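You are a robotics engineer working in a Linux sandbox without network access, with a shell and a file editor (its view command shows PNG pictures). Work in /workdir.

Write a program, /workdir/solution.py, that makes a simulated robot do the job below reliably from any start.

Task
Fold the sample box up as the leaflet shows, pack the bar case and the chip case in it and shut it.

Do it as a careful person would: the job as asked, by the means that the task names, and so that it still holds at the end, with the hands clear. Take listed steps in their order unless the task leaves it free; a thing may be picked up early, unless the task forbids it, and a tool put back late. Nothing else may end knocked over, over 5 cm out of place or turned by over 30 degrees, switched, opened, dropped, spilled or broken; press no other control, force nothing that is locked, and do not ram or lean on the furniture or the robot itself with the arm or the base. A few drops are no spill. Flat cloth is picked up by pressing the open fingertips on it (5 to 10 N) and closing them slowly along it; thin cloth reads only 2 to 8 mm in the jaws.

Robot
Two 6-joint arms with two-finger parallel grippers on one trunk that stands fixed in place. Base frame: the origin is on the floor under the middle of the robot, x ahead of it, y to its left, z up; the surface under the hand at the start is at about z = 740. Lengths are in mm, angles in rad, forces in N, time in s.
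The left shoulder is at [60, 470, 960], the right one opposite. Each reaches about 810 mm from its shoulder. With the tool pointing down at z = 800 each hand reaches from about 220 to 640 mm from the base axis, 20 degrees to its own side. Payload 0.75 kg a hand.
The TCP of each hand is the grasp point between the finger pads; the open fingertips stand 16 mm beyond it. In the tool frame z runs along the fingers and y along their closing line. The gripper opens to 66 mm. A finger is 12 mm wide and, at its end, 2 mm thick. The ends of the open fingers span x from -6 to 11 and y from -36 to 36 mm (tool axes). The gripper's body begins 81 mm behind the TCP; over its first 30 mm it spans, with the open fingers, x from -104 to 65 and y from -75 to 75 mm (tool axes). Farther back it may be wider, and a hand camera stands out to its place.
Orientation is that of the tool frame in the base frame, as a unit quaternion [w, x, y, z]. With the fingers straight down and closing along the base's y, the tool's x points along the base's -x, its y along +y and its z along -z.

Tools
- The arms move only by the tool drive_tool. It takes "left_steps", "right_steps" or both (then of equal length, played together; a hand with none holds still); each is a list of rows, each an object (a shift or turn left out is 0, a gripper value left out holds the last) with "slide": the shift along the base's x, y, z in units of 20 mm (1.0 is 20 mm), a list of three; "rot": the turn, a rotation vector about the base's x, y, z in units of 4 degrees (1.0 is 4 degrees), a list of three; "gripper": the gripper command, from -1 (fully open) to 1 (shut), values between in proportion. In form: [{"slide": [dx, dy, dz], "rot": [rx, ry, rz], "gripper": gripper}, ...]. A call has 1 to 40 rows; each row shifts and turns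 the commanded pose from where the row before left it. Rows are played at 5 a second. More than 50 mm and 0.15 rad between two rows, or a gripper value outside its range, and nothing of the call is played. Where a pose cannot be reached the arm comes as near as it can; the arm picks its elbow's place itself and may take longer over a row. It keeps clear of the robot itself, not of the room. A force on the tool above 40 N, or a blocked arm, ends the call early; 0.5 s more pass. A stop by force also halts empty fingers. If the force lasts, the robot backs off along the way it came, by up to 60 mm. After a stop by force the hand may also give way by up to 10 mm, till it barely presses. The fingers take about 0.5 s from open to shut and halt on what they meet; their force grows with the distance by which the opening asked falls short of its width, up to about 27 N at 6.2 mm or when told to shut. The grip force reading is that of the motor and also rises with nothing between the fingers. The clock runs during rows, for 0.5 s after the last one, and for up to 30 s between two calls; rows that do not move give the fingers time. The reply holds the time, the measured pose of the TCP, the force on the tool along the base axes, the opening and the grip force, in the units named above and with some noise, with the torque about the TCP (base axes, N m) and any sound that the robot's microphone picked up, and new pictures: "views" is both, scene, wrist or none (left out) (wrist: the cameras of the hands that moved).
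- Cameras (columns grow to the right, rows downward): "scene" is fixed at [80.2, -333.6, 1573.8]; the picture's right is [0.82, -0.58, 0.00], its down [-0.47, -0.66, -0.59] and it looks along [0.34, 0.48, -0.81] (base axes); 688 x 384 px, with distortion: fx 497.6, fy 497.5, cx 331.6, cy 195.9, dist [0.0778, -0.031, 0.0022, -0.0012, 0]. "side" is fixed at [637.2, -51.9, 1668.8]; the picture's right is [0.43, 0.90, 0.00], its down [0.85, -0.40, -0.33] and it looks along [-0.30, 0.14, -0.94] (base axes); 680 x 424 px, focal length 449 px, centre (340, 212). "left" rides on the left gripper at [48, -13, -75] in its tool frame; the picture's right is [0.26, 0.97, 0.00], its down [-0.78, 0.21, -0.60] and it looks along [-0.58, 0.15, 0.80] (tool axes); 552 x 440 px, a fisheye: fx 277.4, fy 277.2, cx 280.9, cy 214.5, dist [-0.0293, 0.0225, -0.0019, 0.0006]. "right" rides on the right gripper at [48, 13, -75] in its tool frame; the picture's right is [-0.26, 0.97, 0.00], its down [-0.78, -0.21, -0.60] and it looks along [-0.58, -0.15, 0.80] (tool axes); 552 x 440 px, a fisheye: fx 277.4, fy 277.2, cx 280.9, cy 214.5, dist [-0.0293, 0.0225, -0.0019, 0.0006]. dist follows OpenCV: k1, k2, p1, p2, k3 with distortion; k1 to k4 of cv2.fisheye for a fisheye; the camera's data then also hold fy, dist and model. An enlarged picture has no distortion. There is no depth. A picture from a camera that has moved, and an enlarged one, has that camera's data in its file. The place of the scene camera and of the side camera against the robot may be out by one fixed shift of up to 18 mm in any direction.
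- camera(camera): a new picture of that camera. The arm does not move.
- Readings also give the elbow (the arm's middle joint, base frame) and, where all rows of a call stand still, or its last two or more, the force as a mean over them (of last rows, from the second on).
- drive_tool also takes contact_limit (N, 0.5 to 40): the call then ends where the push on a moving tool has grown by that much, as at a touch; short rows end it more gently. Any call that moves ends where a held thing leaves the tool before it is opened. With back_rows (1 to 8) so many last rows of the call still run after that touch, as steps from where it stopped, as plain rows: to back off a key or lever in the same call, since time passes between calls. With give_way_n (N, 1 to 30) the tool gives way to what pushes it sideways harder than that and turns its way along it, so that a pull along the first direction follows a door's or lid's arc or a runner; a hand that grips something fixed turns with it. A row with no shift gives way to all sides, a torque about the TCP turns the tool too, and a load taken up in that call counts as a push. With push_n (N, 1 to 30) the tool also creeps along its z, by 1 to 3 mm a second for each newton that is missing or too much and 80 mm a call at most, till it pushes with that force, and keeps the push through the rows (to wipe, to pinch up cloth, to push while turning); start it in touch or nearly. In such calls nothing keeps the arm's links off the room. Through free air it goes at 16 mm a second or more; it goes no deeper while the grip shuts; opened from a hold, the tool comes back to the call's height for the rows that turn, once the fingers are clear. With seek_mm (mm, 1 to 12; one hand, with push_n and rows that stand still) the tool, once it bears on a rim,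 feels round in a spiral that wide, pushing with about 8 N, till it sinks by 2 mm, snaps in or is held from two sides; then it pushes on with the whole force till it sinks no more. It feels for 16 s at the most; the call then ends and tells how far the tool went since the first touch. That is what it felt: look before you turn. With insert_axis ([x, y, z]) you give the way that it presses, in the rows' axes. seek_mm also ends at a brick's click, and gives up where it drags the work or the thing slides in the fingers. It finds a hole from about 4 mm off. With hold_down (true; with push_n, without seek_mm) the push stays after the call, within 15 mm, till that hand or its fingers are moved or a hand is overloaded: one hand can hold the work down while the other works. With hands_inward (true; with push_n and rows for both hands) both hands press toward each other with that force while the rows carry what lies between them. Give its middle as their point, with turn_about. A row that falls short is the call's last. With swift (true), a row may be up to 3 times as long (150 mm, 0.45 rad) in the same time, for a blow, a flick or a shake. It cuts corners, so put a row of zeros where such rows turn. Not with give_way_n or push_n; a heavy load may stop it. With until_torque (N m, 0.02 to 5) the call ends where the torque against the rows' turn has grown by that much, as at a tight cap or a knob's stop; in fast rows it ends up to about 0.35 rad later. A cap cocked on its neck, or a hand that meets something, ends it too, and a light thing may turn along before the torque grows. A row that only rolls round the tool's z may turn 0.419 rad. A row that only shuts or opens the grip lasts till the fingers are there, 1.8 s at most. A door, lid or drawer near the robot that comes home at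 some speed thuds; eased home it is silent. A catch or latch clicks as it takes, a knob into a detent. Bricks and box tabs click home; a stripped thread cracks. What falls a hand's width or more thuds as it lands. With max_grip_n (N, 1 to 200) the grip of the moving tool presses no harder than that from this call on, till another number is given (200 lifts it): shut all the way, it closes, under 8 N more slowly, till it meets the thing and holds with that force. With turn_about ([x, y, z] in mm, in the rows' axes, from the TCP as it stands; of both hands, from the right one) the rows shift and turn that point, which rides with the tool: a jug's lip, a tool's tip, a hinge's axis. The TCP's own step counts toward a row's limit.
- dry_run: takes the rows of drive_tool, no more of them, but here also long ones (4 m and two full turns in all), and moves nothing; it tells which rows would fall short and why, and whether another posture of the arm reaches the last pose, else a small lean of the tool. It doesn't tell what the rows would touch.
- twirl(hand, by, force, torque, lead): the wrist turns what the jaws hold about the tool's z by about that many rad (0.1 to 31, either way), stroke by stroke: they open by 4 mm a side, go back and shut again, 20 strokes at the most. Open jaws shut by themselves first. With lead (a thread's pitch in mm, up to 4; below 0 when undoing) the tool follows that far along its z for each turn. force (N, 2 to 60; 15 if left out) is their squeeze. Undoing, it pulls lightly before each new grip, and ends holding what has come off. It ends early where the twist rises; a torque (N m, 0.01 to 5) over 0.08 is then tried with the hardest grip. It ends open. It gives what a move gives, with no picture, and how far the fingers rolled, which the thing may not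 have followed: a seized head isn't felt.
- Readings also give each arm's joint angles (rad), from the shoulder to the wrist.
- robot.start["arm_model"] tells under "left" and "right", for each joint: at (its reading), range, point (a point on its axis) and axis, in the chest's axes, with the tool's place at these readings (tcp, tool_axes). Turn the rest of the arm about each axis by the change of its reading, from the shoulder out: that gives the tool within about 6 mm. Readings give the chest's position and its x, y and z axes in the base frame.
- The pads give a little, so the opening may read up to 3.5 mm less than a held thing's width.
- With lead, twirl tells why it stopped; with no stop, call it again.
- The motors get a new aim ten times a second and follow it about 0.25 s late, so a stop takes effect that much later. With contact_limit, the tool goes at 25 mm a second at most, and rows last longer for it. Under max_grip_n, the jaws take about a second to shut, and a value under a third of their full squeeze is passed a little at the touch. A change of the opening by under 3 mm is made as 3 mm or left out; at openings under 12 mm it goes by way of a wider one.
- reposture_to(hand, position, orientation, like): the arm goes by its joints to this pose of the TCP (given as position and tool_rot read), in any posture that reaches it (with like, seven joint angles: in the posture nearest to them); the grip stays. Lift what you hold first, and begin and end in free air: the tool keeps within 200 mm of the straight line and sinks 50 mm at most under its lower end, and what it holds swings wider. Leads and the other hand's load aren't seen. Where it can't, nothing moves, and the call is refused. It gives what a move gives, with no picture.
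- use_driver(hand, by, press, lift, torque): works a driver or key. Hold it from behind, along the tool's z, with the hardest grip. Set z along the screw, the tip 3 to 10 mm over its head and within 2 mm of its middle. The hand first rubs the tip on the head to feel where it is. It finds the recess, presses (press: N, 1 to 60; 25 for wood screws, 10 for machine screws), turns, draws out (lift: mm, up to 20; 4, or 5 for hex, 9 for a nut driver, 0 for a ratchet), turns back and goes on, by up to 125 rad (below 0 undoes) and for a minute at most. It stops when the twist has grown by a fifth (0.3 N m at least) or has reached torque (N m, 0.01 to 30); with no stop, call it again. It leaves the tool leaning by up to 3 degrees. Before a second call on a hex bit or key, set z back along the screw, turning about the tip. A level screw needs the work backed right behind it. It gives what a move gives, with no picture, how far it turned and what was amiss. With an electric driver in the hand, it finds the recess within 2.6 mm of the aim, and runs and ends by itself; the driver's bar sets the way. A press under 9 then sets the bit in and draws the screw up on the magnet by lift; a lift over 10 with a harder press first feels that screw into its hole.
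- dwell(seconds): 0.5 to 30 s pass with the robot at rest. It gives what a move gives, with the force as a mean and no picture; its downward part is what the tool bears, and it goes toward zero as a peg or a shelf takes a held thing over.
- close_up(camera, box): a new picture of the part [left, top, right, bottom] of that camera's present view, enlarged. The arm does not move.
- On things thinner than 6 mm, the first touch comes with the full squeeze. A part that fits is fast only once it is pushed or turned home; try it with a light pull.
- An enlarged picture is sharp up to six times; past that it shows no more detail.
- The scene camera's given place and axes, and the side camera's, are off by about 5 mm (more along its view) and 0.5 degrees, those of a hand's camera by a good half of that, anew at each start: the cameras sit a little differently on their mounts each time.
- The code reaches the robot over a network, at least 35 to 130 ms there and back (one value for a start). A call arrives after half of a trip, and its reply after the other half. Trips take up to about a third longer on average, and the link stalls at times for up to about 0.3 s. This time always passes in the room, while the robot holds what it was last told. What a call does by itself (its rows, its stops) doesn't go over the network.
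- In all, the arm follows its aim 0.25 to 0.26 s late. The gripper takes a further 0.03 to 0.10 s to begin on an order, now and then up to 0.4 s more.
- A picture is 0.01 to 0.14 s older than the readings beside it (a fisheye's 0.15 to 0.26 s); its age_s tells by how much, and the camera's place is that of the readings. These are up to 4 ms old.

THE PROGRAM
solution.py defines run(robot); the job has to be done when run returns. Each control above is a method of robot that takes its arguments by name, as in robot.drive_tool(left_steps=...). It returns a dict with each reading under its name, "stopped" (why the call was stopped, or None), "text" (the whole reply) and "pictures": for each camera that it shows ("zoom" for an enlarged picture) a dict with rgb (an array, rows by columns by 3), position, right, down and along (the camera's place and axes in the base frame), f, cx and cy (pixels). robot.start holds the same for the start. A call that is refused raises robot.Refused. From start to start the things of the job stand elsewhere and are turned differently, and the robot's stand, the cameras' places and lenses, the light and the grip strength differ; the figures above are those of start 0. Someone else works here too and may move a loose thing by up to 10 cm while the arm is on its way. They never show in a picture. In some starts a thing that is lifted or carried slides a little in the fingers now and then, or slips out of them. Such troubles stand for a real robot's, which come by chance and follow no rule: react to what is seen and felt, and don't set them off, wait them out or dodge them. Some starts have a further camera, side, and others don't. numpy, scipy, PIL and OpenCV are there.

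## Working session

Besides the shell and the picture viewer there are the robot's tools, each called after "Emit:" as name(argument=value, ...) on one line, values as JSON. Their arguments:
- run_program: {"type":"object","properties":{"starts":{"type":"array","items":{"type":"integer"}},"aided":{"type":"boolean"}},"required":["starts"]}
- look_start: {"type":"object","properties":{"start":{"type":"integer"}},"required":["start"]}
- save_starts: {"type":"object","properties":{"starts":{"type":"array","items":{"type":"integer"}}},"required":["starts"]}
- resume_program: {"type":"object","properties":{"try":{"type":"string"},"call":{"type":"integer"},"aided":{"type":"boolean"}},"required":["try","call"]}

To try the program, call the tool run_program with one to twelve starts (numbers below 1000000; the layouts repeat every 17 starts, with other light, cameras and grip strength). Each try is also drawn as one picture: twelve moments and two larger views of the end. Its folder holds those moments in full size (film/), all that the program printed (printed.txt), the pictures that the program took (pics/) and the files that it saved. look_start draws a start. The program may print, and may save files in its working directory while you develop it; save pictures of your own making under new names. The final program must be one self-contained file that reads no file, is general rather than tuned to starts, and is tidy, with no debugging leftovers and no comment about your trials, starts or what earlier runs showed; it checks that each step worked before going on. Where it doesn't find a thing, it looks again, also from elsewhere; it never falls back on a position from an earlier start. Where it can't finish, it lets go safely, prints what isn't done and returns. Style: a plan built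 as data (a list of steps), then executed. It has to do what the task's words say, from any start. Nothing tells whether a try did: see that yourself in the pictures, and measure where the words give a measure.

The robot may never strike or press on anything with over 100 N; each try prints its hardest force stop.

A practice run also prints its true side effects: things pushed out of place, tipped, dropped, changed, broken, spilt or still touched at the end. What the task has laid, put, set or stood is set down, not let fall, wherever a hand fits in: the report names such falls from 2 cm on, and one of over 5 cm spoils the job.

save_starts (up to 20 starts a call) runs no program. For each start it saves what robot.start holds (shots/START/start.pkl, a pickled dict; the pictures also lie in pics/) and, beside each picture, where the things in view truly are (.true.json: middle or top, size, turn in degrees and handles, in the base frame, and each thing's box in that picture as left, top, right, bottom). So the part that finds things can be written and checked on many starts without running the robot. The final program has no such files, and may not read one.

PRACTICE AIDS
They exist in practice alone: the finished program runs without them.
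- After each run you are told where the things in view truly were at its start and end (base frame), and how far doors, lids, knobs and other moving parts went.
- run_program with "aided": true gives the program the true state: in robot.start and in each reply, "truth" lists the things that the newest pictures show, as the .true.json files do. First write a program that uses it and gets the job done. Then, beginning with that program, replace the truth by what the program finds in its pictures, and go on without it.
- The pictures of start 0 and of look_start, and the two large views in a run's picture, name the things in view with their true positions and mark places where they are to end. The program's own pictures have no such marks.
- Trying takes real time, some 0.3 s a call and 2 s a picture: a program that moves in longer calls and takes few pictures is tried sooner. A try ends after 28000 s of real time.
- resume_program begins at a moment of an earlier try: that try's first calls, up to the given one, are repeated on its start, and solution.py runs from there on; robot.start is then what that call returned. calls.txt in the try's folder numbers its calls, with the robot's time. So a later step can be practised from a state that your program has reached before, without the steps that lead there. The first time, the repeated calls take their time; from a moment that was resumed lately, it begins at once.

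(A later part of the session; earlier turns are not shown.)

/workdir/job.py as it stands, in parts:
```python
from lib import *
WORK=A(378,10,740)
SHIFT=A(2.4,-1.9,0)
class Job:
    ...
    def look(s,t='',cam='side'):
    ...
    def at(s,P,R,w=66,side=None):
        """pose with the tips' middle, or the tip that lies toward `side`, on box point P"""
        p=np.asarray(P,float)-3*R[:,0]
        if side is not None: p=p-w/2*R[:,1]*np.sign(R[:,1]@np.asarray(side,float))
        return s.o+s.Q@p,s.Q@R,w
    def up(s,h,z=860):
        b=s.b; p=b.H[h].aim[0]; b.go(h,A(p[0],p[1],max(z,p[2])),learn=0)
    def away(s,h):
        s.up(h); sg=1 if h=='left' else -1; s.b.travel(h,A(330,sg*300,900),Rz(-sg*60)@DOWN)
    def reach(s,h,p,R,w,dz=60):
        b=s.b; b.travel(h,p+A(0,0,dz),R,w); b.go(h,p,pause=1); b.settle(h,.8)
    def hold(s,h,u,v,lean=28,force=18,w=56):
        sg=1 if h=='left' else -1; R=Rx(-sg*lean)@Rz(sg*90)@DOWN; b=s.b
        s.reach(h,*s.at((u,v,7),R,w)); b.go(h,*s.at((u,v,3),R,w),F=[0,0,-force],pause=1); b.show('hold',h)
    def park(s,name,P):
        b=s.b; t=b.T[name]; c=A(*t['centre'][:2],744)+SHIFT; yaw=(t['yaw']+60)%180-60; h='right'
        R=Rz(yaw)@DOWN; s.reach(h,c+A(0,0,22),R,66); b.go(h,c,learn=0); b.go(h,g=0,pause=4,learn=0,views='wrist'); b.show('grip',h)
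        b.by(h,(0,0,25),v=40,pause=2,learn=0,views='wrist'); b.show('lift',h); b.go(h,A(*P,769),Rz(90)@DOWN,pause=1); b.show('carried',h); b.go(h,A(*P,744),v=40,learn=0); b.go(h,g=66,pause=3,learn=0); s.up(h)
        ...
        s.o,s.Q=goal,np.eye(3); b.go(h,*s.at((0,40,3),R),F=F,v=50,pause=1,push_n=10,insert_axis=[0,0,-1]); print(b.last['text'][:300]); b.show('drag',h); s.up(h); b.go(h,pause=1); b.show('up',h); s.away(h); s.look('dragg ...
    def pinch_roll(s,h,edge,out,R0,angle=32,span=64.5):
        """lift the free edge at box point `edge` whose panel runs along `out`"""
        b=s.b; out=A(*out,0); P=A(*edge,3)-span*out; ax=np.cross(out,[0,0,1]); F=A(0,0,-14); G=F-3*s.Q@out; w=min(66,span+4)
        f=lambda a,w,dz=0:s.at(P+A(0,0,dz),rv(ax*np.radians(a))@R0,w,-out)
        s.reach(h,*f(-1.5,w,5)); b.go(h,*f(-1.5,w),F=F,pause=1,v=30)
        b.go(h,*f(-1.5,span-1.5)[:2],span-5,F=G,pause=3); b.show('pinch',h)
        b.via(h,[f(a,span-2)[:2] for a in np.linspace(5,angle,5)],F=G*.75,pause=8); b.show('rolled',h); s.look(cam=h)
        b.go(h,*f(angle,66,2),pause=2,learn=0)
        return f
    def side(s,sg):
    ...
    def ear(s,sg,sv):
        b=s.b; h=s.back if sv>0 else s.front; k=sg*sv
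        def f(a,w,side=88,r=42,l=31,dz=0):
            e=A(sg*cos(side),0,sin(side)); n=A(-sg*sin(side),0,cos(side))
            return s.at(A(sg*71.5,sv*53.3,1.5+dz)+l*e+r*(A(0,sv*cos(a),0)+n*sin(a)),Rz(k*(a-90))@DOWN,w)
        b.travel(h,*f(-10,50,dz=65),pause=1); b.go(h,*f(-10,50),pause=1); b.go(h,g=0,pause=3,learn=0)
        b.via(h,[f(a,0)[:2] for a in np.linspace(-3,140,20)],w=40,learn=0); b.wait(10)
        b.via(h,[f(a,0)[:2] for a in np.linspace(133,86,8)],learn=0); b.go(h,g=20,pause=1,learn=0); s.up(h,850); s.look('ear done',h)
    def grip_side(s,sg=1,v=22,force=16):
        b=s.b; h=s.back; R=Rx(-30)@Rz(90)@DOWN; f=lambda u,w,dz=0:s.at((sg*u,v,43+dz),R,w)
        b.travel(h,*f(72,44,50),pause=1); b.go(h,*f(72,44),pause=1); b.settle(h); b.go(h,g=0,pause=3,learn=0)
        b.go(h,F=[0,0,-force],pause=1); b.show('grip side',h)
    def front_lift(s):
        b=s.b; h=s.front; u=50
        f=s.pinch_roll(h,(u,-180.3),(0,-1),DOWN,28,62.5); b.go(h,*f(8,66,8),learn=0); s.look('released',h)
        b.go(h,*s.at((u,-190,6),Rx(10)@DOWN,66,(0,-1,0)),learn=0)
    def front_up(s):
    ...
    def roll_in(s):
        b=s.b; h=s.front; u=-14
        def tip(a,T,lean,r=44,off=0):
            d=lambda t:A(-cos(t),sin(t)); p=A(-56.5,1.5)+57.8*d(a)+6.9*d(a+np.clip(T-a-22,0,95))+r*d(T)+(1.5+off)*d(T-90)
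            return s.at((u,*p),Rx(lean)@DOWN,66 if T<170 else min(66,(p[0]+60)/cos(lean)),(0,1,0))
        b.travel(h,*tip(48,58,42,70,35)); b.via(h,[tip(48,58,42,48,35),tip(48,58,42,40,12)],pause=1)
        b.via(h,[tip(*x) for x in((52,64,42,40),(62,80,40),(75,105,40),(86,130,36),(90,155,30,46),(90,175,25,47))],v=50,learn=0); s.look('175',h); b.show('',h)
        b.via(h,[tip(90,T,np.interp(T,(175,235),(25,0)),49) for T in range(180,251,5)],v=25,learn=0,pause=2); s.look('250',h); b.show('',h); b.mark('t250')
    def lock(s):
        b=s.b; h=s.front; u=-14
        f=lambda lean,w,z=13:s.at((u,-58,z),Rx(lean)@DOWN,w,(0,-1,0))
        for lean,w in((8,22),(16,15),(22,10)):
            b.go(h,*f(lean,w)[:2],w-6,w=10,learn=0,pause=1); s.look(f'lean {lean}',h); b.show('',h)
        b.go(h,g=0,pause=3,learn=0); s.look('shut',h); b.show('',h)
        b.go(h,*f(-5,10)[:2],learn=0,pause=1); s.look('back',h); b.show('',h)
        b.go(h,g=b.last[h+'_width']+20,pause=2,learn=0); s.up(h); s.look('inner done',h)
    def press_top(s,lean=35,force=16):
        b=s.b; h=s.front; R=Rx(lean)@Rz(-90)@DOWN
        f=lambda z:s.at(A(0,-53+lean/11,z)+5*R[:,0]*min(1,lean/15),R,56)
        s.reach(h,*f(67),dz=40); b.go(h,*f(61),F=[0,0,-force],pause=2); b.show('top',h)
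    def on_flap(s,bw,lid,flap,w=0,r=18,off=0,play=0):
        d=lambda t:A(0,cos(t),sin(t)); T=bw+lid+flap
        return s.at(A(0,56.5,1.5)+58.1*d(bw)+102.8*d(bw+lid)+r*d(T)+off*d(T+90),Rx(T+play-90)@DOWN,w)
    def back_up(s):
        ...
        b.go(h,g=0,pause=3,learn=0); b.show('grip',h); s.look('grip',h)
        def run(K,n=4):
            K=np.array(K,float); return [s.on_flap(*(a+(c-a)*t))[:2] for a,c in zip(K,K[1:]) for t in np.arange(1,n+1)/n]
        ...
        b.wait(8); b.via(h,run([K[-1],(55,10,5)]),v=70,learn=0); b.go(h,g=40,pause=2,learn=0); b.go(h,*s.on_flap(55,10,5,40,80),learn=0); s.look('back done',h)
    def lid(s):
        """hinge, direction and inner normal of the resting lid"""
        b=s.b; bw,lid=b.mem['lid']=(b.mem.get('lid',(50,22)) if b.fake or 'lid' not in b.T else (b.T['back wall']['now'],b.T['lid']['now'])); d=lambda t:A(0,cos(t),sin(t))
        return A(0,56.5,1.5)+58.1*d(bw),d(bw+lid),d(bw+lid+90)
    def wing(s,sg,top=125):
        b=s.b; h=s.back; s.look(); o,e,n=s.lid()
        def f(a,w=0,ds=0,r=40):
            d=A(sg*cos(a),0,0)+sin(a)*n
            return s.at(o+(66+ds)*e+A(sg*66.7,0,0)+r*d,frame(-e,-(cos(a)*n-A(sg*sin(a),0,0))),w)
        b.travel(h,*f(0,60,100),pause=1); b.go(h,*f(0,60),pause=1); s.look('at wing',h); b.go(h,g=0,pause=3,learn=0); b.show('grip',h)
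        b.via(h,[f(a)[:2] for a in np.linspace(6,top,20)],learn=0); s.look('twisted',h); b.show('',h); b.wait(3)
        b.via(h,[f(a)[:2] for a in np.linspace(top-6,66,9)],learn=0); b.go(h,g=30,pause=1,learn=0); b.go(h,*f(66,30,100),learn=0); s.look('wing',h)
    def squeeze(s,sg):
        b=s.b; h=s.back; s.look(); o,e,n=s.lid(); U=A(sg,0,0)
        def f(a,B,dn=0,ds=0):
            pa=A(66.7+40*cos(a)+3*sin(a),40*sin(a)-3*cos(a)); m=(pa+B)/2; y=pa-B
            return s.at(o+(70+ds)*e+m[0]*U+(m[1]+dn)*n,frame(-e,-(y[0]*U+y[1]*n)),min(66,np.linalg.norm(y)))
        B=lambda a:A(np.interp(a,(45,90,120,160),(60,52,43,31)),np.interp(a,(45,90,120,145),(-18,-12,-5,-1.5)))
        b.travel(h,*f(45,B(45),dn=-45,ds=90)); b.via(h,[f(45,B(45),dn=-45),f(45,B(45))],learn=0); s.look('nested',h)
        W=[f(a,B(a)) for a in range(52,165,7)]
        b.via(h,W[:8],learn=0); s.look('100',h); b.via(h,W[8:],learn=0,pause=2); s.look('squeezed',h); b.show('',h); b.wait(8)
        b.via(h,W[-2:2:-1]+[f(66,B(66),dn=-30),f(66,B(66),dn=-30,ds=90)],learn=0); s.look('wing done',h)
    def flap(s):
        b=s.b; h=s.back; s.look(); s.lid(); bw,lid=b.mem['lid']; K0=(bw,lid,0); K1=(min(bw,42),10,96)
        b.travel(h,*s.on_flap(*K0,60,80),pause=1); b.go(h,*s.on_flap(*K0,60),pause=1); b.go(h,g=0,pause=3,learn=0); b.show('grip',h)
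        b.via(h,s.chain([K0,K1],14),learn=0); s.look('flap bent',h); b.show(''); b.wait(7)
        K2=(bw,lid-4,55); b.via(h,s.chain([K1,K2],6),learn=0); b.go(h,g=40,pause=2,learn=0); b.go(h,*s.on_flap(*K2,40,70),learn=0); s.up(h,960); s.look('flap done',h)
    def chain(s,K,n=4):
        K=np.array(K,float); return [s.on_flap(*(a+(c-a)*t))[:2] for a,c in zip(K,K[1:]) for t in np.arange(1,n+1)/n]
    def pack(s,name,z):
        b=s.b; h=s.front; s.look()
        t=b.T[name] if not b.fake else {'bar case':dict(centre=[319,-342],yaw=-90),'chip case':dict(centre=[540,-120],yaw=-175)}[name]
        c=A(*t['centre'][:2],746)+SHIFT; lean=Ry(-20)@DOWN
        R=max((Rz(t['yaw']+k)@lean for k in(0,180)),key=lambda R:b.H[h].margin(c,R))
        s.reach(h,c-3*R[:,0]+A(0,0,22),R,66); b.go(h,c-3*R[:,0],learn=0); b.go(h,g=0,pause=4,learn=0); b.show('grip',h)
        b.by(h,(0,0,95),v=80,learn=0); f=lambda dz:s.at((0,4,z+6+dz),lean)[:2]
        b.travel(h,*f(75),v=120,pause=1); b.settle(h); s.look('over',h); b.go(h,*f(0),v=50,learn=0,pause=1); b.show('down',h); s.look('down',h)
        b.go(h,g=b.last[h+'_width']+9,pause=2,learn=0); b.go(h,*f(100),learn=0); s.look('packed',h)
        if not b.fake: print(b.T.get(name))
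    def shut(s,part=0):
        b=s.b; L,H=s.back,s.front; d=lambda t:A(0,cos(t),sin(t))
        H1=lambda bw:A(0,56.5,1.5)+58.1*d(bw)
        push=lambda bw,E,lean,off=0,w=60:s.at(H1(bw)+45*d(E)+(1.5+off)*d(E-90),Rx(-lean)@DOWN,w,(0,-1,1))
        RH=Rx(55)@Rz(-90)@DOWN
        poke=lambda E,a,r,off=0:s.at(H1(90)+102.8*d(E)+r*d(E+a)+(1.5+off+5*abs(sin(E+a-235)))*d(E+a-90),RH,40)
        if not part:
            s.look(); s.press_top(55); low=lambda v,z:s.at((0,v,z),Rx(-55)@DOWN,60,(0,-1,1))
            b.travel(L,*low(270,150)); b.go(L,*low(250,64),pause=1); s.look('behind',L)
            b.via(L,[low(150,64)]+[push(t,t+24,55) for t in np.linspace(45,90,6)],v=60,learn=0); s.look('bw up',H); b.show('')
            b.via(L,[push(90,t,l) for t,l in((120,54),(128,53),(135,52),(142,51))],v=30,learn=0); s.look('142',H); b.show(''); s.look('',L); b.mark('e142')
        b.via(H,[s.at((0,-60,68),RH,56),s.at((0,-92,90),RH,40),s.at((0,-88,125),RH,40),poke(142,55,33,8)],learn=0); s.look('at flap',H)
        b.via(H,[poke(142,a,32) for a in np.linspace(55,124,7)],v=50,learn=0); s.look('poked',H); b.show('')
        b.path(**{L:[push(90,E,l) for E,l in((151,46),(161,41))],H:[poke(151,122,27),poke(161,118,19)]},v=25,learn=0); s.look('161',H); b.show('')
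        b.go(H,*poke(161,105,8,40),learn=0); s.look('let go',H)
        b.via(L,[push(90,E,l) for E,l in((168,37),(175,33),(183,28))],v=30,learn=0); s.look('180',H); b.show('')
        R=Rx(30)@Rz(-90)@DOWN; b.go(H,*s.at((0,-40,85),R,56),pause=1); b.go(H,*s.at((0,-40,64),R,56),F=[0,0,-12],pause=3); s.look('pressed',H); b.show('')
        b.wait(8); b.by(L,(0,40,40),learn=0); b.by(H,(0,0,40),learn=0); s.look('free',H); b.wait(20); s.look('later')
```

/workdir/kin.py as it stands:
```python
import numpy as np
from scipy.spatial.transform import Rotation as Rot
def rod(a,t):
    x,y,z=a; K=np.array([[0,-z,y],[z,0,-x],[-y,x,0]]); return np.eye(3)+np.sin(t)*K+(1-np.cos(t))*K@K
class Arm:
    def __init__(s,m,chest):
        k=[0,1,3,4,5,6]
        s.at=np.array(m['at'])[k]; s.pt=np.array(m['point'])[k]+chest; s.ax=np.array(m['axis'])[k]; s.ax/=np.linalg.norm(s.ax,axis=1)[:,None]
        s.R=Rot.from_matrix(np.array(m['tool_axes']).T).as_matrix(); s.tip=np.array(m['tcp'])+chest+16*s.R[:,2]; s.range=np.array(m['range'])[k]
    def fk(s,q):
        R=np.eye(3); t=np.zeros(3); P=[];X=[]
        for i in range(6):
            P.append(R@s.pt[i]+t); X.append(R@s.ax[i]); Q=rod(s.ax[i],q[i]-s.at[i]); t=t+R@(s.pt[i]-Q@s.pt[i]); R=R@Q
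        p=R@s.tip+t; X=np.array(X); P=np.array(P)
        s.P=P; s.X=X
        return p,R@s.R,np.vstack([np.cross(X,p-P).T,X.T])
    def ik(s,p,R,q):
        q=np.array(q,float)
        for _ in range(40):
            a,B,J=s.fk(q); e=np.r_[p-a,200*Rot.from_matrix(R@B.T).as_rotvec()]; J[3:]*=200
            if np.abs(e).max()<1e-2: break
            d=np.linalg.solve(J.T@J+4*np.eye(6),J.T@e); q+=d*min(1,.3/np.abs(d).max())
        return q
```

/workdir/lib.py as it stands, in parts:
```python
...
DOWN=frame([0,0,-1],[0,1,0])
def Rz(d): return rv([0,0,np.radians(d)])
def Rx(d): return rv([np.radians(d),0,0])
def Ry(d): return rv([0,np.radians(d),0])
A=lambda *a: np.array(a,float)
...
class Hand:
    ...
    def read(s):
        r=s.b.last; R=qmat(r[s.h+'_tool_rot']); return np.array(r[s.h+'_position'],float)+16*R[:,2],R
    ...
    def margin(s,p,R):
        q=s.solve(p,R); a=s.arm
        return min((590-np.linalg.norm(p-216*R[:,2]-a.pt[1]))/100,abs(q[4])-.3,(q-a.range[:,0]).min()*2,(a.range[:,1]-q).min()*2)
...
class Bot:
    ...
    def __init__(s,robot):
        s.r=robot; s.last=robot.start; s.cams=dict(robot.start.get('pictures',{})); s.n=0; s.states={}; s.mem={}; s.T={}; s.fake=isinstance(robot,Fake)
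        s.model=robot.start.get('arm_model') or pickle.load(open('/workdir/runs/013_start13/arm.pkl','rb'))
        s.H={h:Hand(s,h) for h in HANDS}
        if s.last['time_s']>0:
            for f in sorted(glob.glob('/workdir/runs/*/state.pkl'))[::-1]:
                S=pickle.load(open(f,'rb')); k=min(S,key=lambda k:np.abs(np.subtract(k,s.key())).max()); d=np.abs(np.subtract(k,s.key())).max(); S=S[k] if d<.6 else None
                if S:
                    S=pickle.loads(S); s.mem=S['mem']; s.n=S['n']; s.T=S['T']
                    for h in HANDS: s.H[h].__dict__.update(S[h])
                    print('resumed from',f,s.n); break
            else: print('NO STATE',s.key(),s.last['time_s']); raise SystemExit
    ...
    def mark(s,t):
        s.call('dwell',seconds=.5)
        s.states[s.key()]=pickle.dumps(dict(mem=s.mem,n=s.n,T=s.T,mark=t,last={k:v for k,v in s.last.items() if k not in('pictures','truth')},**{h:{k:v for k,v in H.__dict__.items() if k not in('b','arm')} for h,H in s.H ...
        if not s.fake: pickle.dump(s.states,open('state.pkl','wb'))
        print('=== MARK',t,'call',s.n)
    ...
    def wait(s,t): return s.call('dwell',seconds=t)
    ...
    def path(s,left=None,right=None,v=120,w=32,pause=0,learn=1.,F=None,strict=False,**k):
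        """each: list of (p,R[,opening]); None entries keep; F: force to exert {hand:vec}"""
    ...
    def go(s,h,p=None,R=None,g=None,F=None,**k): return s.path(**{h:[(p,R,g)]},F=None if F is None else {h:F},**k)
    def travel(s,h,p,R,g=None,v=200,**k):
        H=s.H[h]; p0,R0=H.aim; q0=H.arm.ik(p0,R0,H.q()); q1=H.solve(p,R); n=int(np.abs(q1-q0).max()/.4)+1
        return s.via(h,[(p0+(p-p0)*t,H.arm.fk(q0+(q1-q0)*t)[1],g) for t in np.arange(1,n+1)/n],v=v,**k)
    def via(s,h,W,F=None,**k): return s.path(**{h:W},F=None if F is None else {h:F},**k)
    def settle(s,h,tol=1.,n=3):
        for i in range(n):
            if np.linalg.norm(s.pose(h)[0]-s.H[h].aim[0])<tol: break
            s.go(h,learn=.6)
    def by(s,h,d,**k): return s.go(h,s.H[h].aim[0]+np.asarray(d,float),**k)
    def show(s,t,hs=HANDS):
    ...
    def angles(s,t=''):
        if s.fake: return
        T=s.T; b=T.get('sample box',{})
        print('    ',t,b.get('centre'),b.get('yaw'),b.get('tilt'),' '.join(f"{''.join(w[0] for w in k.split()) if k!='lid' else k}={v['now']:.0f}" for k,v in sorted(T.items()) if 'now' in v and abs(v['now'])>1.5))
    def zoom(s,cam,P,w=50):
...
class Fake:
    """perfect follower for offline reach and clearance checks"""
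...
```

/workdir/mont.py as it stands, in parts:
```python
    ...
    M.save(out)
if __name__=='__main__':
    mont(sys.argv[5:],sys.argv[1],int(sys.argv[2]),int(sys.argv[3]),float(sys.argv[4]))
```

```bash
cd /workdir && python3 - <<'E'
s=open('job.py').read()
def cut(a,b,new):
    global s
    i=s.index(a); j=s.index(b,i) if b else len(s); s=s[:i]+new+s[j:]
s=s.replace("WORK=A(378,10,740)","WORK=A(370,6,740)")
cut("    def park(","    def pinch_roll",'''    def case(s,name):
        b=s.b; t=b.T.get(name) or {'bar case':dict(centre=[367,-175],yaw=-153),'chip case':dict(centre=[540,-120],yaw=-175)}[name]
        return A(*t['centre'][:2],746)+SHIFT,t['yaw']
    def pick(s,name):
        b=s.b; h=s.front; s.look(); c,yaw=s.case(name); lean=Ry(-20)@DOWN
        R=max((Rz(yaw+k)@lean for k in(0,180)),key=lambda R:b.H[h].margin(c,R))
        s.reach(h,c-3*R[:,0]+A(0,0,22),R,66); b.go(h,c-3*R[:,0],learn=0); b.go(h,g=0,pause=4,learn=0); b.show('grip',h); return lean
    def park(s,name,P):
        b=s.b; h=s.front; R=Rz(90)@s.pick(name)
        b.by(h,(0,0,30),v=60,learn=0); b.travel(h,A(*P,776),R,v=120,pause=1); b.go(h,A(*P,746),v=40,learn=0); b.go(h,g=66,pause=3,learn=0); s.up(h)
    def drag(s,goal=WORK):
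        b=s.b; h=s.back; R=Rx(-12)@Rz(-90)@DOWN
        for i in range(3):
            s.reach(h,*s.at((0,40,7),R),dz=30); F=[0,0,-12]; b.go(h,*s.at((0,40,3),R),F=F,pause=1)
            d=goal-s.o; s.o,s.Q=goal+d/np.linalg.norm(d)*min(14,np.linalg.norm(d)),np.eye(3); b.go(h,*s.at((0,40,3),R),F=F,v=50,pause=2); b.show('drag',h); s.up(h,800); s.away(h); s.look('dragged')
            if np.linalg.norm(s.o-goal)<6: break
''')
s=s.replace("def f(a,w,side=88,r=42,l=31,dz=0):","def f(a,w,side=88,r=45,l=33,dz=0):").replace("np.linspace(-3,140,20)],w=40,learn=0); b.wait(10)","np.linspace(-3,153,25)],w=40,learn=0); s.look('twisted',h); b.wait(9)").replace("np.linspace(133,86,8)","np.linspace(146,92,9)")
s=s.replace("def grip_side(s,sg=1,v=22,force=16)","def grip_side(s,sg=1,v=16,force=16)")
s=s.replace("    def front_lift(s):","""    def ungrip_side(s):
        b=s.b; h=s.back; b.by(h,(0,0,1),learn=0,pause=1); b.go(h,g=24,pause=2,learn=0); s.away(h)
    def front_lift(s):""")
s=s.replace("s.look('250',h); b.show('',h); b.mark('t250')","s.look('250',h); b.show('',h)")
s=s.replace("np.interp(T,(175,235),(25,0)),49) for T in range(180,251,5)]","np.interp(T,(175,235),(25,6)),49) for T in range(180,251,5)]")
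s=s.replace("b.go(h,*f(-5,10)[:2],learn=0,pause=1)","b.go(h,*f(0,10)[:2],learn=0,pause=1)")
cut("        def run(K,n=4):","    def lid(s):",'''        K=[(0,14,30),(3,30,25),(40,28,10),(70,12,5),(95,0,0)]
        for k in range(4): b.via(h,s.chain(K[k:k+2]),v=70,learn=0); s.look(K[k+1],h)
        b.show(''); b.wait(8); b.via(h,s.chain([K[-1],(58,8,5)]),v=70,learn=0); b.go(h,g=40,pause=2,learn=0); b.go(h,*s.on_flap(58,8,5,40,80),learn=0); s.look('back done',h)
''')
s=s.replace("def wing(s,sg,top=125)","def wing(s,sg,top=118)").replace("W=[f(a,B(a)) for a in range(52,165,7)]","W=[f(a,B(a)) for a in range(52,158,7)]")
s=s.replace("K1=(min(bw,42),10,96)","K1=(bw-6,lid-2,96)")
cut("    def pack(","    def shut(",'''    def pack(s,name,z,turn):
        b=s.b; h=s.front; R=Rz(turn)@s.pick(name)
        b.by(h,(0,0,95),v=80,learn=0); f=lambda dz:s.at((0,2,z+6+dz),R)[:2]
        b.travel(h,*f(75),v=120,pause=1); b.settle(h); b.go(h,*f(0),v=50,learn=0,pause=1); b.show('down',h)
        b.go(h,g=b.last[h+'_width']+8,pause=2,learn=0); b.go(h,*f(100),learn=0); s.look('packed',h)
        if not b.fake: print(b.T.get(name))
''')
cut("            s.look(); s.press_top(55); low=","            b.via(L,[push(90,t,l) for t,l in((120,54)",'''            s.look(); s.press_top(55); low=lambda v,z,w=0:s.at((0,v,z),Rx(-62)@DOWN,w,(0,-1,1))
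            b.travel(L,*low(230,150)); b.via(L,[low(200,44),low(150,32)],pause=1); s.look('behind',L)
            b.via(L,[low(*(A(56.5,1.5)+47*d(t)[1:]+1.5*d(t-90)[1:])) for t in np.linspace(35,93,7)],v=50,learn=0); s.look('bw up',H); b.show('')
            b.via(L,[s.at(H1(91)+x*d(112)+1.5*d(22),Rx(-l)@DOWN,w,(0,-1,1)) for x,l,w in((0,60,10),(15,58,25),(30,56,42),(45,55,60))],v=50,learn=0); s.look('on lid',H)
''')
open('job.py','w').write(s)
E
cat > solution.py <<'E'
import sys; sys.path.insert(0,'/workdir')
from job import *
def run(robot):
    j=Job(robot); b=j.b
    plan=[('placed',lambda:(j.away('left'),j.away('right'),j.park('bar case',(320,-340)),j.away('right'),j.park('chip case',(430,-335)),j.away('right'),j.drag())),
    ('side2',lambda:(j.hold('right',0,-120),j.side(1),j.side(-1))),
    ('backears',lambda:(j.ear(-1,1),j.ear(1,1))),
    ('ears',lambda:(j.away('left'),j.away('right'),j.look(),j.hold('left',0,100),j.ear(1,-1),j.ear(-1,-1))),
    ('frontup',lambda:(b.travel('right',*j.at((50,-150,110),DOWN)),j.front_lift(),j.up('left'),j.grip_side(),j.front_up())),
    ('front',lambda:(j.roll_in(),j.lock())),
    ('seated',lambda:(b.by('right',(0,-60,0),learn=0),j.ungrip_side(),j.look(),j.press_top(),j.look('seated','right'),j.up('right',880),j.hold('right',0,0,lean=22),j.look())),
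    ('backup',j.back_up),
    ('wings',lambda:(j.wing(1),j.squeeze(1),j.wing(-1),j.squeeze(-1))),
    ('flap',lambda:(j.up('right',850),j.press_top(55),j.flap())),
    ('packed',lambda:(j.up('right',850),j.away('left'),j.pack('chip case',3,90),j.pack('bar case',19,0))),
    ('shut',j.shut)]
    names=[n for n,_ in plan]; a=names.index(b.mem['done'])+1 if 'done' in b.mem else 0
    for n,f in plan[a:names.index(UPTO)+1]: f(); b.mem['done']=n; b.mark(n)
UPTO='shut'
if __name__=='__main__':
    run(Fake())
E
python3 solution.py
```

```text
/workdir/job.py:48: RuntimeWarning: invalid value encountered in divide
  d=goal-s.o; s.o,s.Q=goal+d/np.linalg.norm(d)*min(14,np.linalg.norm(d)),np.eye(3); b.go(h,*s.at((0,40,3),R),F=F,v=50,pause=2); b.show('drag',h); s.up(h,800); s.away(h); s.look('dragged')
numpy/linalg/_linalg.py:2431: RuntimeWarning: invalid value encountered in det
  r = _umath_linalg.det(a, signature=signature)
Traceback (most recent call last):
  File "/workdir/solution.py", line 21, in <module>
    run(Fake())
    ~~~^^^^^^^^
  File "/workdir/solution.py", line 18, in run
    for n,f in plan[a:names.index(UPTO)+1]: f(); b.mem['done']=n; b.mark(n)
                                            ~^^
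  File "/workdir/solution.py", line 5, in <lambda>
    plan=[('placed',lambda:(j.away('left'),j.away('right'),j.park('bar case',(320,-340)),j.away('right'),j.park('chip case',(430,-335)),j.away('right'),j.drag())),
                                                                                                                                                        ~~~~~~^^
  File "/workdir/job.py", line 48, in drag
    d=goal-s.o; s.o,s.Q=goal+d/np.linalg.norm(d)*min(14,np.linalg.norm(d)),np.eye(3); b.go(h,*s.at((0,40,3),R),F=F,v=50,pause=2); b.show('drag',h); s.up(h,800); s.away(h); s.look('dragged')
                                                                                      ~~~~^^^^^^^^^^^^^^^^^^^^^^^^^^^^^^^^^^^^^^
  File "/workdir/lib.py", line 147, in go
    def go(s,h,p=None,R=None,g=None,F=None,**k): return s.path(**{h:[(p,R,g)]},F=None if F is None else {h:F},**k)
                                                        ~~~~~~^^^^^^^^^^^^^^^^^^^^^^^^^^^^^^^^^^^^^^^^^^^^^^^^^^^^
  File "/workdir/lib.py", line 114, in path
    q1=H.arm.ik(p,R,q); d=q1-q; q=q1; H.sign=np.where(np.abs(d)>4e-4,np.sign(d),H.sign)
  File "/workdir/kin.py", line 20, in ik
    a,B,J=s.fk(q); e=np.r_[p-a,200*Rot.from_matrix(R@B.T).as_rotvec()]; J[3:]*=200
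                                   ~~~~~~~~~~~~~~~^^^^^^^
  File "scipy/spatial/transform/_rotation.pyx", line 1159, in scipy.spatial.transform._rotation.Rotation.from_matrix
numpy.linalg.LinAlgError: SVD did not converge
```

```bash
cd /workdir && sed -i 's|goal+d/np.linalg.norm(d)\*min(14,np.linalg.norm(d))|goal+d*min(14/(np.linalg.norm(d)+1e-6),1)|' job.py && python3 solution.py
```

```text
=== MARK placed call 34
=== MARK side2 call 64
=== MARK backears call 83
CLEAR [103] hands 7 slab 47 table 118
CLEAR [106] hands 7 slab 69 table 119
=== MARK ears call 109
=== MARK frontup call 130
CLEAR [134] hands 11 slab 115 table 91
CLEAR [139] hands 10 slab 115 table 77
CLEAR [140] hands 10 slab 115 table 97
CLEAR [141] hands 10 slab 118 table 118
=== MARK front call 142
=== MARK seated call 155
=== MARK backup call 175
=== MARK wings call 204
CLEAR [212] hands 5 slab 139 table 98
REACH [212] left 625 q5 1.05 lim -0.4 [ 1.   1.5  0.  -0.9  2.6  0.5]
REACH [214] left 618 q5 1.9 lim -0.37 [ 1.   0.8  0.9 -0.3  1.9  0.9]
REACH [216] left 601 q5 1.97 lim 0.02 [ 1.   1.   0.4 -0.4  2.2  0.9]
REACH [217] left 607 q5 2.34 lim -0.14 [ 1.   1.1  0.2 -0.4  2.3  0.8]
=== MARK flap call 218
REACH [220] left 607 q5 2.34 lim -0.14 [ 1.   1.1  0.2 -0.4  2.3  0.8]
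REACH [221] left 590 q5 2.52 lim -1.73 [ 0.6  1.9 -1.7 -0.   3.  -0.5]
=== MARK packed call 241
CLEAR [246] hands 213 slab 129 table 5
CLEAR [247] hands 118 slab 129 table 2
=== MARK e142 call 250
=== MARK shut call 262
```

```bash
cd /workdir && sed -i 's|K1=(bw-6,lid-2,96)|K1=(33,12,97)|; s|K2=(bw,lid-4,55)|K2=(42,16,55)|; s|Rx(-62)@DOWN,w,(0,-1,1))|Rx(-55)@DOWN,w,(0,-1,1))|; s|((0,60,10),(15,58,25),(30,56,42),(45,55,60))|((0,55,10),(15,55,25),(30,55,42),(45,55,60))|' job.py && python3 solution.py | grep -v MARK
```

```text
CLEAR [103] hands 7 slab 47 table 118
CLEAR [106] hands 7 slab 69 table 119
CLEAR [134] hands 11 slab 115 table 91
CLEAR [139] hands 10 slab 115 table 77
CLEAR [140] hands 10 slab 115 table 97
CLEAR [141] hands 10 slab 118 table 118
```

Emit:
run_program(starts=[13], aided=true)

```text
start 13: the program crashed; ended at 574 s after 306 calls; force stops 0; side effects: sample box roll is still touched; picture: runs/046_start13/film.png
truly, at the start (base frame, mm): sample box middle [324.0, 120.0, 741.0], turned -2.0 degrees; bar case middle [367.0, -175.0, 748.0], turned -153.0 degrees; sample box inside top [324.0, 122.0, 743.0], turned -2.0 degrees; chip case middle [540.0, -120.0, 748.0], turned -175.0 degrees; sample box inner wall middle [320.0, -30.0, 741.0], turned to -0.0 degrees (shut 90.0, open 0.0); sample box wall top middle [321.0, 2.0, 741.0], turned to -0.0 degrees (shut 90.0, open 0.0); sample box front wall middle [322.0, 35.0, 741.0], turned to -0.0 degrees (shut 90.0, open 0.0); sample box left side middle [224.0, 123.0, 741.0], turned to -0.0 degrees (shut 90.0, open 0.0); sample box left front ear middle [221.0, 41.0, 741.0], turned to -0.0 degrees (shut 90.0, open 0.0); sample box right front ear middle [422.0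, 35.0, 741.0], turned to -0.0 degrees (shut 90.0, open 0.0); sample box left back ear middle [226.0, 206.0, 741.0], turned to 0.0 degrees (shut 90.0, open 0.0); sample box back wall middle [327.0, 206.0, 741.0], turned to -0.0 degrees (shut 90.0, open 0.0); sample box right side middle [425.0, 117.0, 741.0], turned to -0.0 degrees (shut 90.0, open 0.0); sample box right back ear middle [427.0, 200.0, 741.0], turned to 0.0 degrees (shut 90.0, open 0.0); sample box left lid wing middle [243.0, 292.0, 741.0], turned to 0.0 degrees (shut 90.0, open 0.0); sample box lid middle [330.0, 286.0, 741.0], turned to -0.0 degrees (shut 90.0, open 0.0)
truly, at the end (base frame, mm): sample box middle [376.0, 0.0, 741.0], turned -3.0 degrees; bar case middle [321.0, -339.0, 748.0], turned 90.0 degrees; sample box inside top [376.0, 2.0, 743.0], turned -3.0 degrees; chip case middle [433.0, -336.0, 748.0], turned -89.0 degrees; sample box wall top middle [373.0, -53.0, 800.0], turned to 85.2 degrees (shut 90.0, open 0.0); sample box front wall middle [372.0, -57.0, 771.0], turned to 89.6 degrees (shut 90.0, open 0.0); sample box inner wall middle [373.0, -50.0, 771.0], turned to 94.1 degrees (shut 90.0, open 0.0); sample box lid flap middle [386.0, 182.0, 877.0], turned to 4.1 degrees (shut 90.0, open 0.0); sample box right side middle [448.0, -4.0, 771.0], turned to 88.9 degrees (shut 90.0, open 0.0); sample box left side middle [304.0, 4.0, 771.0], turned to 89.8 degrees (shut 90.0, open 0.0); sample box right back ear middle [421.0, 50.0, 771.0], turned to 90.6 degrees (shut 90.0, open 0.0); sample box left back ear middle [337.0, 55.0, 771.0], turned to 90.6 degrees (shut 90.0, open 0.0); sample box left lid wing middle [317.0, 124.0, 834.0], turned to 94.3 degrees (shut 90.0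, open 0.0); sample box lid middle [384.0, 134.0, 819.0], turned to 6.9 degrees (shut 90.0, open 0.0); sample box back wall middle [380.0, 78.0, 761.0], turned to 41.8 degrees (shut 90.0, open 0.0); sample box right lid wing middle [449.0, 116.0, 834.0], turned to 91.6 degrees (shut 90.0, open 0.0)
truly, parts that move: sample box inner wall turns from 90 (shut) to 0 (open) degrees: -0 at the start, -0.1 to 106.7 on the way, 94.1 at the end; sample box wall top turns from 90 (shut) to 0 (open) degrees: -0 at the start, -0.9 to 97.3 on the way, 85.2 at the end; sample box front wall turns from 90 (shut) to 0 (open) degrees: -0 at the start, -7.5 to 90.5 on the way, 89.6 at the end; sample box left side turns from 90 (shut) to 0 (open) degrees: -0 at the start, -0 to 149 on the way, 89.8 at the end; sample box left front ear turns from 90 (shut) to 0 (open) degrees: -0 at the start, -29.2 to 152.8 on the way, 89.6 at the end; sample box right front ear turns from 90 (shut) to 0 (open) degrees: -0 at the start, -17 to 154.2 on the way, 89.7 at the end; sample box left back ear turns from 90 (shut) to 0 (open) degrees: 0 at the start, -29.6 to 153.1 on the way, 90.6 at the end; sample box back wall turns from 90 (shut) to 0 (open) degrees: -0 at the start, -1 to 89.1 on the way, 41.8 at the end
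 rbe=91 rfe=90 rlw=92 rs=89 wt=83
      [376.0, 1.0, 741.0] -3.0 0 bw=40 fw=90 iw=96 lbe=91 lfe=90 ls=90 lf=4 rbe=91 rfe=90 rlw=92 rs=89 wt=83
     at wing [376.0, 1.0, 741.0] -3.0 0 bw=40 fw=90 iw=96 lbe=91 lfe=90 ls=90 lid=7 rbe=91 rfe=90 rs=89 wt=83
[279] grip l: e[-1.  -2.3 -0.2] F[-1  0 -7] w1.8/33.0
     twisted [376.0, 1.0, 741.0] -3.0 0 fw=90 iw=96 lbe=91 lfe=90 llw=117 ls=90 lid=6 lf=-5 rbe=91 rfe=90 rs=89 wt=83
[281]  l: e[-0.8 -1.7 -0.1] F[-9  7  2] w2.0/33.2
     wing [376.0, 1.0, 741.0] -3.0 0 bw=45 fw=90 iw=96 lbe=91 lfe=90 llw=66 ls=90 lf=2 rbe=91 rfe=90 rs=89 wt=83
      [376.0, 1.0, 741.0] -3.0 0 bw=45 fw=90 iw=96 lbe=91 lfe=90 llw=66 ls=90 lf=2 rbe=91 rfe=90 rs=89 wt=83
     nested [376.0, 1.0, 741.0] -3.0 0 bw=45 fw=90 iw=96 lbe=91 lfe=90 llw=66 ls=90 lid=7 rbe=91 rfe=90 rs=89 wt=83
     100 [376.0, 1.0, 741.0] -3.0 0 fw=90 iw=96 lbe=91 lfe=90 llw=107 ls=90 lid=7 lf=2 rbe=91 rfe=90 rs=89 wt=83
     squeezed [376.0, 1.0, 741.0] -3.0 0 fw=90 iw=96 lbe=91 lfe=90 llw=158 ls=90 lid=6 lf=2 rbe=91 rfe=90 rs=89 wt=83
[294]  l: e[-3.  -0.7 -2. ] F[-8  3  2] w19.6/1.0
     wing done [376.0, 1.0, 741.0] -3.0 0 bw=42 fw=90 iw=96 lbe=91 lfe=90 llw=94 ls=90 lf=4 rbe=91 rfe=90 rs=89 wt=83
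=== MARK wings call 298
[305] top r: e[-0.9 -0.8 -0.5] F[ 0  1 16] w56.3/0.1
      [376.0, 0.0, 741.0] -3.0 0 fw=90 iw=94 lbe=91 lfe=90 llw=94 ls=90 lid=7 lf=4 rbe=91 rfe=90 rs=89 wt=85
Traceback (most recent call last):
  File "solution.py", line 18, in run
    for n,f in plan[a:names.index(UPTO)+1]: f(); b.mem['done']=n; b.mark(n)
                                            ~^^
  File "solution.py", line 14, in <lambda>
    ('flap',lambda:(j.up('right',850),j.press_top(55),j.flap())),
                                                      ~~~~~~^^
  File "/workdir/job.py", line 152, in flap
    b=s.b; h=s.back; s.look(); s.lid(); bw,lid=b.mem['lid']; K0=(bw,lid,0); K1=(33,12,97)
                               ~~~~~^^
  File "/workdir/job.py", line 131, in lid
    b=s.b; bw,lid=b.mem['lid']=(b.mem.get('lid',(50,22)) if b.fake or 'lid' not in b.T else (b.T['back wall']['now'],b.T['lid']['now'])); d=lambda t:A(0,cos(t),sin(t))
                                                                                             ~~~^^^^^^^^^^^^^
KeyError: 'back wall'
```

```bash
cd /workdir && head -78 runs/046_start13/printed.txt | sed 's/, 74[0-9].0\]/]/; s/\.0\b//g' | cut -c1-130
```

```text
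      [324, 120] -2 0 
[12] grip r: e[ 0.2 -0.7 -0.5] F[-3 -3  3] w48.8/33.2
      [324, 120] -2 0 
[27] grip r: e[ 0.6 -0.6 -0.1] F[-6 -5  1] w50.8/33.4
[41] drag l: e[4.  9.1 1.2] F[-10  16  20] w65.6/0
     dragged [372, 8] -4 0 
=== MARK placed call 46
[50] hold r: e[-0.9 -0.5  2. ] F[-4 -1 21] w55.9/0.1
[57] pinch l: e[-0.1  4.2  1.3] F[ 9 -4 10] w62.5/8
[58] rolled l: e[-1.8  3.6  1.1] F[ 0 -1 13] w59.2/0
      [371, 8] -4 0 rs=11
     released [372, 8] -4 0 rs=11
[65] over l: e[3.  4.1 6.1] F[17 -8  4] w66/0.3
      [370, 9] -3 0 rbe=-6 rfe=-6 rs=140
      [368, 9] -3 0 rbe=-17 rfe=-17 rs=144
     side done [368, 9] -3 0 rbe=-5 rfe=-4 rs=86
[78] pinch l: e[-2.1  2.8  1.5] F[-5  2 12] w61.8/6.5
[79] rolled l: e[-0.3  2.1  1. ] F[-7  9 15] w60.1/0.1
      [368, 9] -3 0 ls=36 rbe=-5 rfe=-4 rs=86
     released [368, 9] -3 0 ls=14 rbe=-5 rfe=-4 rs=86
[86] over l: e[-2.2 -2.7  4.2] F[-19  14  17] w66/0.1
      [372, 8] -4 0 lbe=-10 lfe=-10 ls=143 rbe=-5 rfe=-4 rs=86
      [372, 8] -4 0 lbe=-30 lfe=-29 ls=149 rbe=-5 rfe=-4 rs=86
     side done [372, 8] -4 0 lbe=-13 lfe=-13 ls=88 rbe=-5 rfe=-4 rs=86
=== MARK side2 call 93
     twisted [372, 8] -4 1 fw=-6 iw=3 lbe=153 lfe=-13 ls=89 rbe=-5 rfe=-4 rs=86 wt=2
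     ear done [371, 9] -4 0 lbe=91 lfe=-13 ls=89 rbe=-5 rfe=-4 rs=85
     twisted [372, 9] -4 0 lbe=91 lfe=-13 ls=89 rbe=152 rfe=-4 rs=91
     ear done [372, 9] -4 0 lbe=91 lfe=-13 ls=89 rbe=91 rfe=-4 rs=86
=== MARK backears call 116
      [371, 8] -4 0 lbe=91 lfe=-13 rbe=91 rfe=-4
[125] hold l: e[0.3 0.2 2.6] F[-4  2 21] w56.1/0.6
     twisted [373, 8] -3 0 lbe=91 ls=89 rbe=91 rfe=154 rs=91
     ear done [373, 8] -3 0 lbe=91 ls=89 rbe=91 rfe=92 rs=86
CLEAR [140] hands 7 slab 45 table 118
     twisted [373, 7] -3 0 lbe=91 lfe=152 ls=88 rbe=91 rfe=92 rs=86
CLEAR [144] hands 7 slab 74 table 119
     ear done [373, 7] -3 0 lbe=91 lfe=91 ls=90 rbe=91 rfe=92 rs=86
=== MARK ears call 148
[156] pinch r: e[-1.2 -1.9 -0.2] F[ -6 -10  12] w60.7/10.3
[157] rolled r: e[ 0.8 -1.1  0.5] F[ -9 -13  10] w59.8/7.1
      [374, 8] -3 0 iw=22 lbe=91 lfe=91 rbe=91 rfe=92 wt=9
     released [374, 8] -3 0 iw=5 lbe=91 rbe=91 rfe=92 rs=86
[167] grip side l: e[-0.9  0.8 -0.1] F[ 12 -11   7] w1.8/33.3
     under [375, 9] -3 0 iw=8 lbe=91 lfe=91 ls=89 rbe=91 rfe=92 rs=91
     lifted [375, 10] -3 0 fw=17 iw=19 lbe=91 lfe=91 ls=89 rbe=91 rfe=92 rs=91 wt=12
[173] up l: e[-1.3  2.4 -0. ] F[ 6 -6  8] w1.8/33 r: e[ 1.6 -3.2  0.6] F[-7 -9  2] w52.4/0.8
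     up [375, 10] -3 0 fw=89 iw=8 lbe=91 lfe=91 ls=89 rbe=91 rfe=92 rs=91
     front done [374, 11] -3 0 fw=50 iw=8 lbe=91 lfe=91 ls=89 rbe=91 rfe=92 rs=91
=== MARK frontup call 178
     175 [374, 12] -3 0 fw=90 iw=20 lbe=91 lfe=91 ls=89 rbe=91 rfe=92 rs=91 wt=60
[182]  r: e[ 2.  -2.3  4.6] F[ -6 -10   2] w61.6/0
CLEAR [183] hands 7 slab 116 table 91
   (let go, going on)
     250 [374, 13] -4 0 fw=90 iw=55 lbe=91 lfe=90 ls=90 rbe=91 rfe=90 rs=90 wt=97
[186]  r: e[ 1.4  2.1 12.1] F[-1  0 -2] w27.9/2.2
     lean 8 [375, 15] -4 0 fw=89 iw=73 lbe=91 lfe=90 ls=90 rbe=91 rfe=90 rs=90 wt=90
[188]  r: e[2.6 1.  8.3] F[ 7  9 -2] w19.6/17.7
     lean 16 [375, 15] -4 1 fw=89 iw=102 lbe=91 lfe=90 ls=90 rbe=91 rfe=90 rs=90 wt=72
[190]  r: e[ 1.6 -0.5  8.2] F[5 7 0] w14.1/33.2
     lean 22 [375, 14] -4 5 fw=89 iw=101 lbe=91 lfe=90 ls=90 rbe=91 rfe=90 rs=90 wt=72
[192]  r: e[2.1 0.2 6.2] F[ 8 11  0] w16.1/33.2
     shut [375, 14] -4 6 fw=89 iw=101 lbe=91 lfe=90 ls=90 rbe=91 rfe=90 rs=90 wt=72
[194]  r: e[2.  0.1 6.2] F[ 5  2 10] w15.8/33
CLEAR [195] hands 4 slab 114 table 77
     back [376, 16] -5 2 fw=90 iw=107 lbe=91 lfe=90 ls=90 rbe=91 rfe=90 rs=90 wt=74
[196]  r: e[2.6 0.4 8.8] F[ -8 -10   3] w8.4/27.7
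CLEAR [197] hands 4 slab 116 table 97
CLEAR [198] hands 4 slab 119 table 118
     inner done [376, 15] -4 2 fw=90 iw=102 lbe=91 lfe=90 ls=90 rbe=91 rfe=90 rs=90 wt=77
=== MARK front call 200
      [378, 8] -3 0 fw=90 iw=101 lbe=91 lfe=90 ls=90 rbe=91 rfe=90 rs=89 wt=78
   ! heard: click, click
[209] top r: e[-1.5 -1.5  1. ] F[ 4  3 18] w56.5/0.7
     seated [378, 8] -3 0 fw=90 iw=97 lbe=91 lfe=90 ls=90 rbe=91 rfe=90 rs=89 wt=82
[217] hold r: e[-1.5 -1.   2.1] F[ 9 11 14] w56.5/0.8
      [377, 3] -3 0 fw=90 iw=96 lbe=91 lfe=90 ls=90 rbe=91 rfe=90 rs=89 wt=83
=== MARK seated call 219
```

```bash
cd /workdir && sed -n 79,100p runs/046_start13/printed.txt | sed 's/, 74[0-9].0\]/]/; s/\.0\b//g; s/fw=90 iw=96 lbe=91 lfe=90 ls=90//' | cut -c1-130; python3 - <<'E'
s=open('job.py').read()
s=s.replace("""(b.mem.get('lid',(50,22)) if b.fake or 'lid' not in b.T else (b.T['back wall']['now'],b.T['lid']['now']))""","""tuple(b.T[n]['now'] if n in b.T and not b.fake else x for n,x in zip(('back wall','lid'),b.mem.get('lid',(48,8))))""")
s=s.replace("K1=(33,12,97)","K1=(36,6,97)").replace("K2=(42,16,55)","K2=(42,7,55)")
open('job.py','w').write(s)
s=open('lib.py').read()
s=s.replace("if 'now' in v and abs(v['now'])>1.5))","if 'now' in v and abs(v['now']-s.mem.setdefault('ang',{}).get(k,0))>1.5 and not s.mem['ang'].update({k:v['now']})))")
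open('lib.py','w').write(s)
E
```

```text
[227] pinch l: e[-1.4  1.  -0.1] F[-1  4 16] w53.9/3.8
[228] rolled l: e[ 0.1 -0.3 -0.5] F[-10  12  14] w52.1/0.1
      [377, 2] -3 0  lf=36 rbe=91 rfe=90 rs=89 wt=83
     released [377, 1] -3 0  lf=14 rbe=91 rfe=90 rs=89 wt=83
     under [377, 1] -3 0 bw=4  lid=4 lf=18 rbe=91 rfe=90 rs=89 wt=83
[236] grip l: e[ 0.3 -0.5  0.7] F[ 4 -2  2] w2/33.2
     grip [376, 1] -3 0 bw=6  lid=6 lf=31 rbe=91 rfe=90 rs=89 wt=83
     (3, 30, 25) [376, 1] -3 0 bw=12  lid=16 lf=29 rbe=91 rfe=90 rs=89 wt=83
     (40, 28, 10) [377, 1] -3 0 bw=44  lid=21 lf=13 rbe=91 rfe=90 rs=89 wt=83
     (70, 12, 5) [377, 1] -3 0 bw=69  lid=14 lf=5 rbe=91 rfe=90 rs=89 wt=83
     (95, 0, 0) [377, 1] -3 0 bw=88  lid=11 lf=-3 rbe=91 rfe=90 rs=89 wt=83
[245]  l: e[ 0.2 -0.9 -1.4] F[-13  17  -7] w1.8/33.1 r: e[-2.2 -2.8  2. ] F[ 1  0 13] w56.5/0.4
     back done [377, 1] -3 0 bw=44  lid=7 lf=5 rbe=91 rfe=90 rs=89 wt=83
=== MARK backup call 251
      [377, 1] -3 0 bw=44  lid=7 lf=5 rbe=91 rfe=90 rs=89 wt=83
     at wing [377, 1] -3 0 bw=44  lid=7 rbe=91 rfe=90 rs=89 wt=83
[256] grip l: e[-0.4 -1.2 -0. ] F[-10   5   2] w1.8/33.1
     twisted [377, 1] -3 0  lid=10 rbe=91 rfe=90 rlw=118 rs=89 wt=83
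[258]  l: e[ 0.8 -2.  -0.6] F[12 -7 -4] w2/32.8
     wing [376, 1] -3 0 bw=45  lf=3 rbe=91 rfe=90 rlw=66 rs=89 wt=83
      [376, 1] -3 0 bw=45  lf=3 rbe=91 rfe=90 rlw=66 rs=89 wt=83
     nested [376, 1] -3 0 bw=45  lid=7 rbe=91 rfe=90 rlw=66 rs=89 wt=83
```

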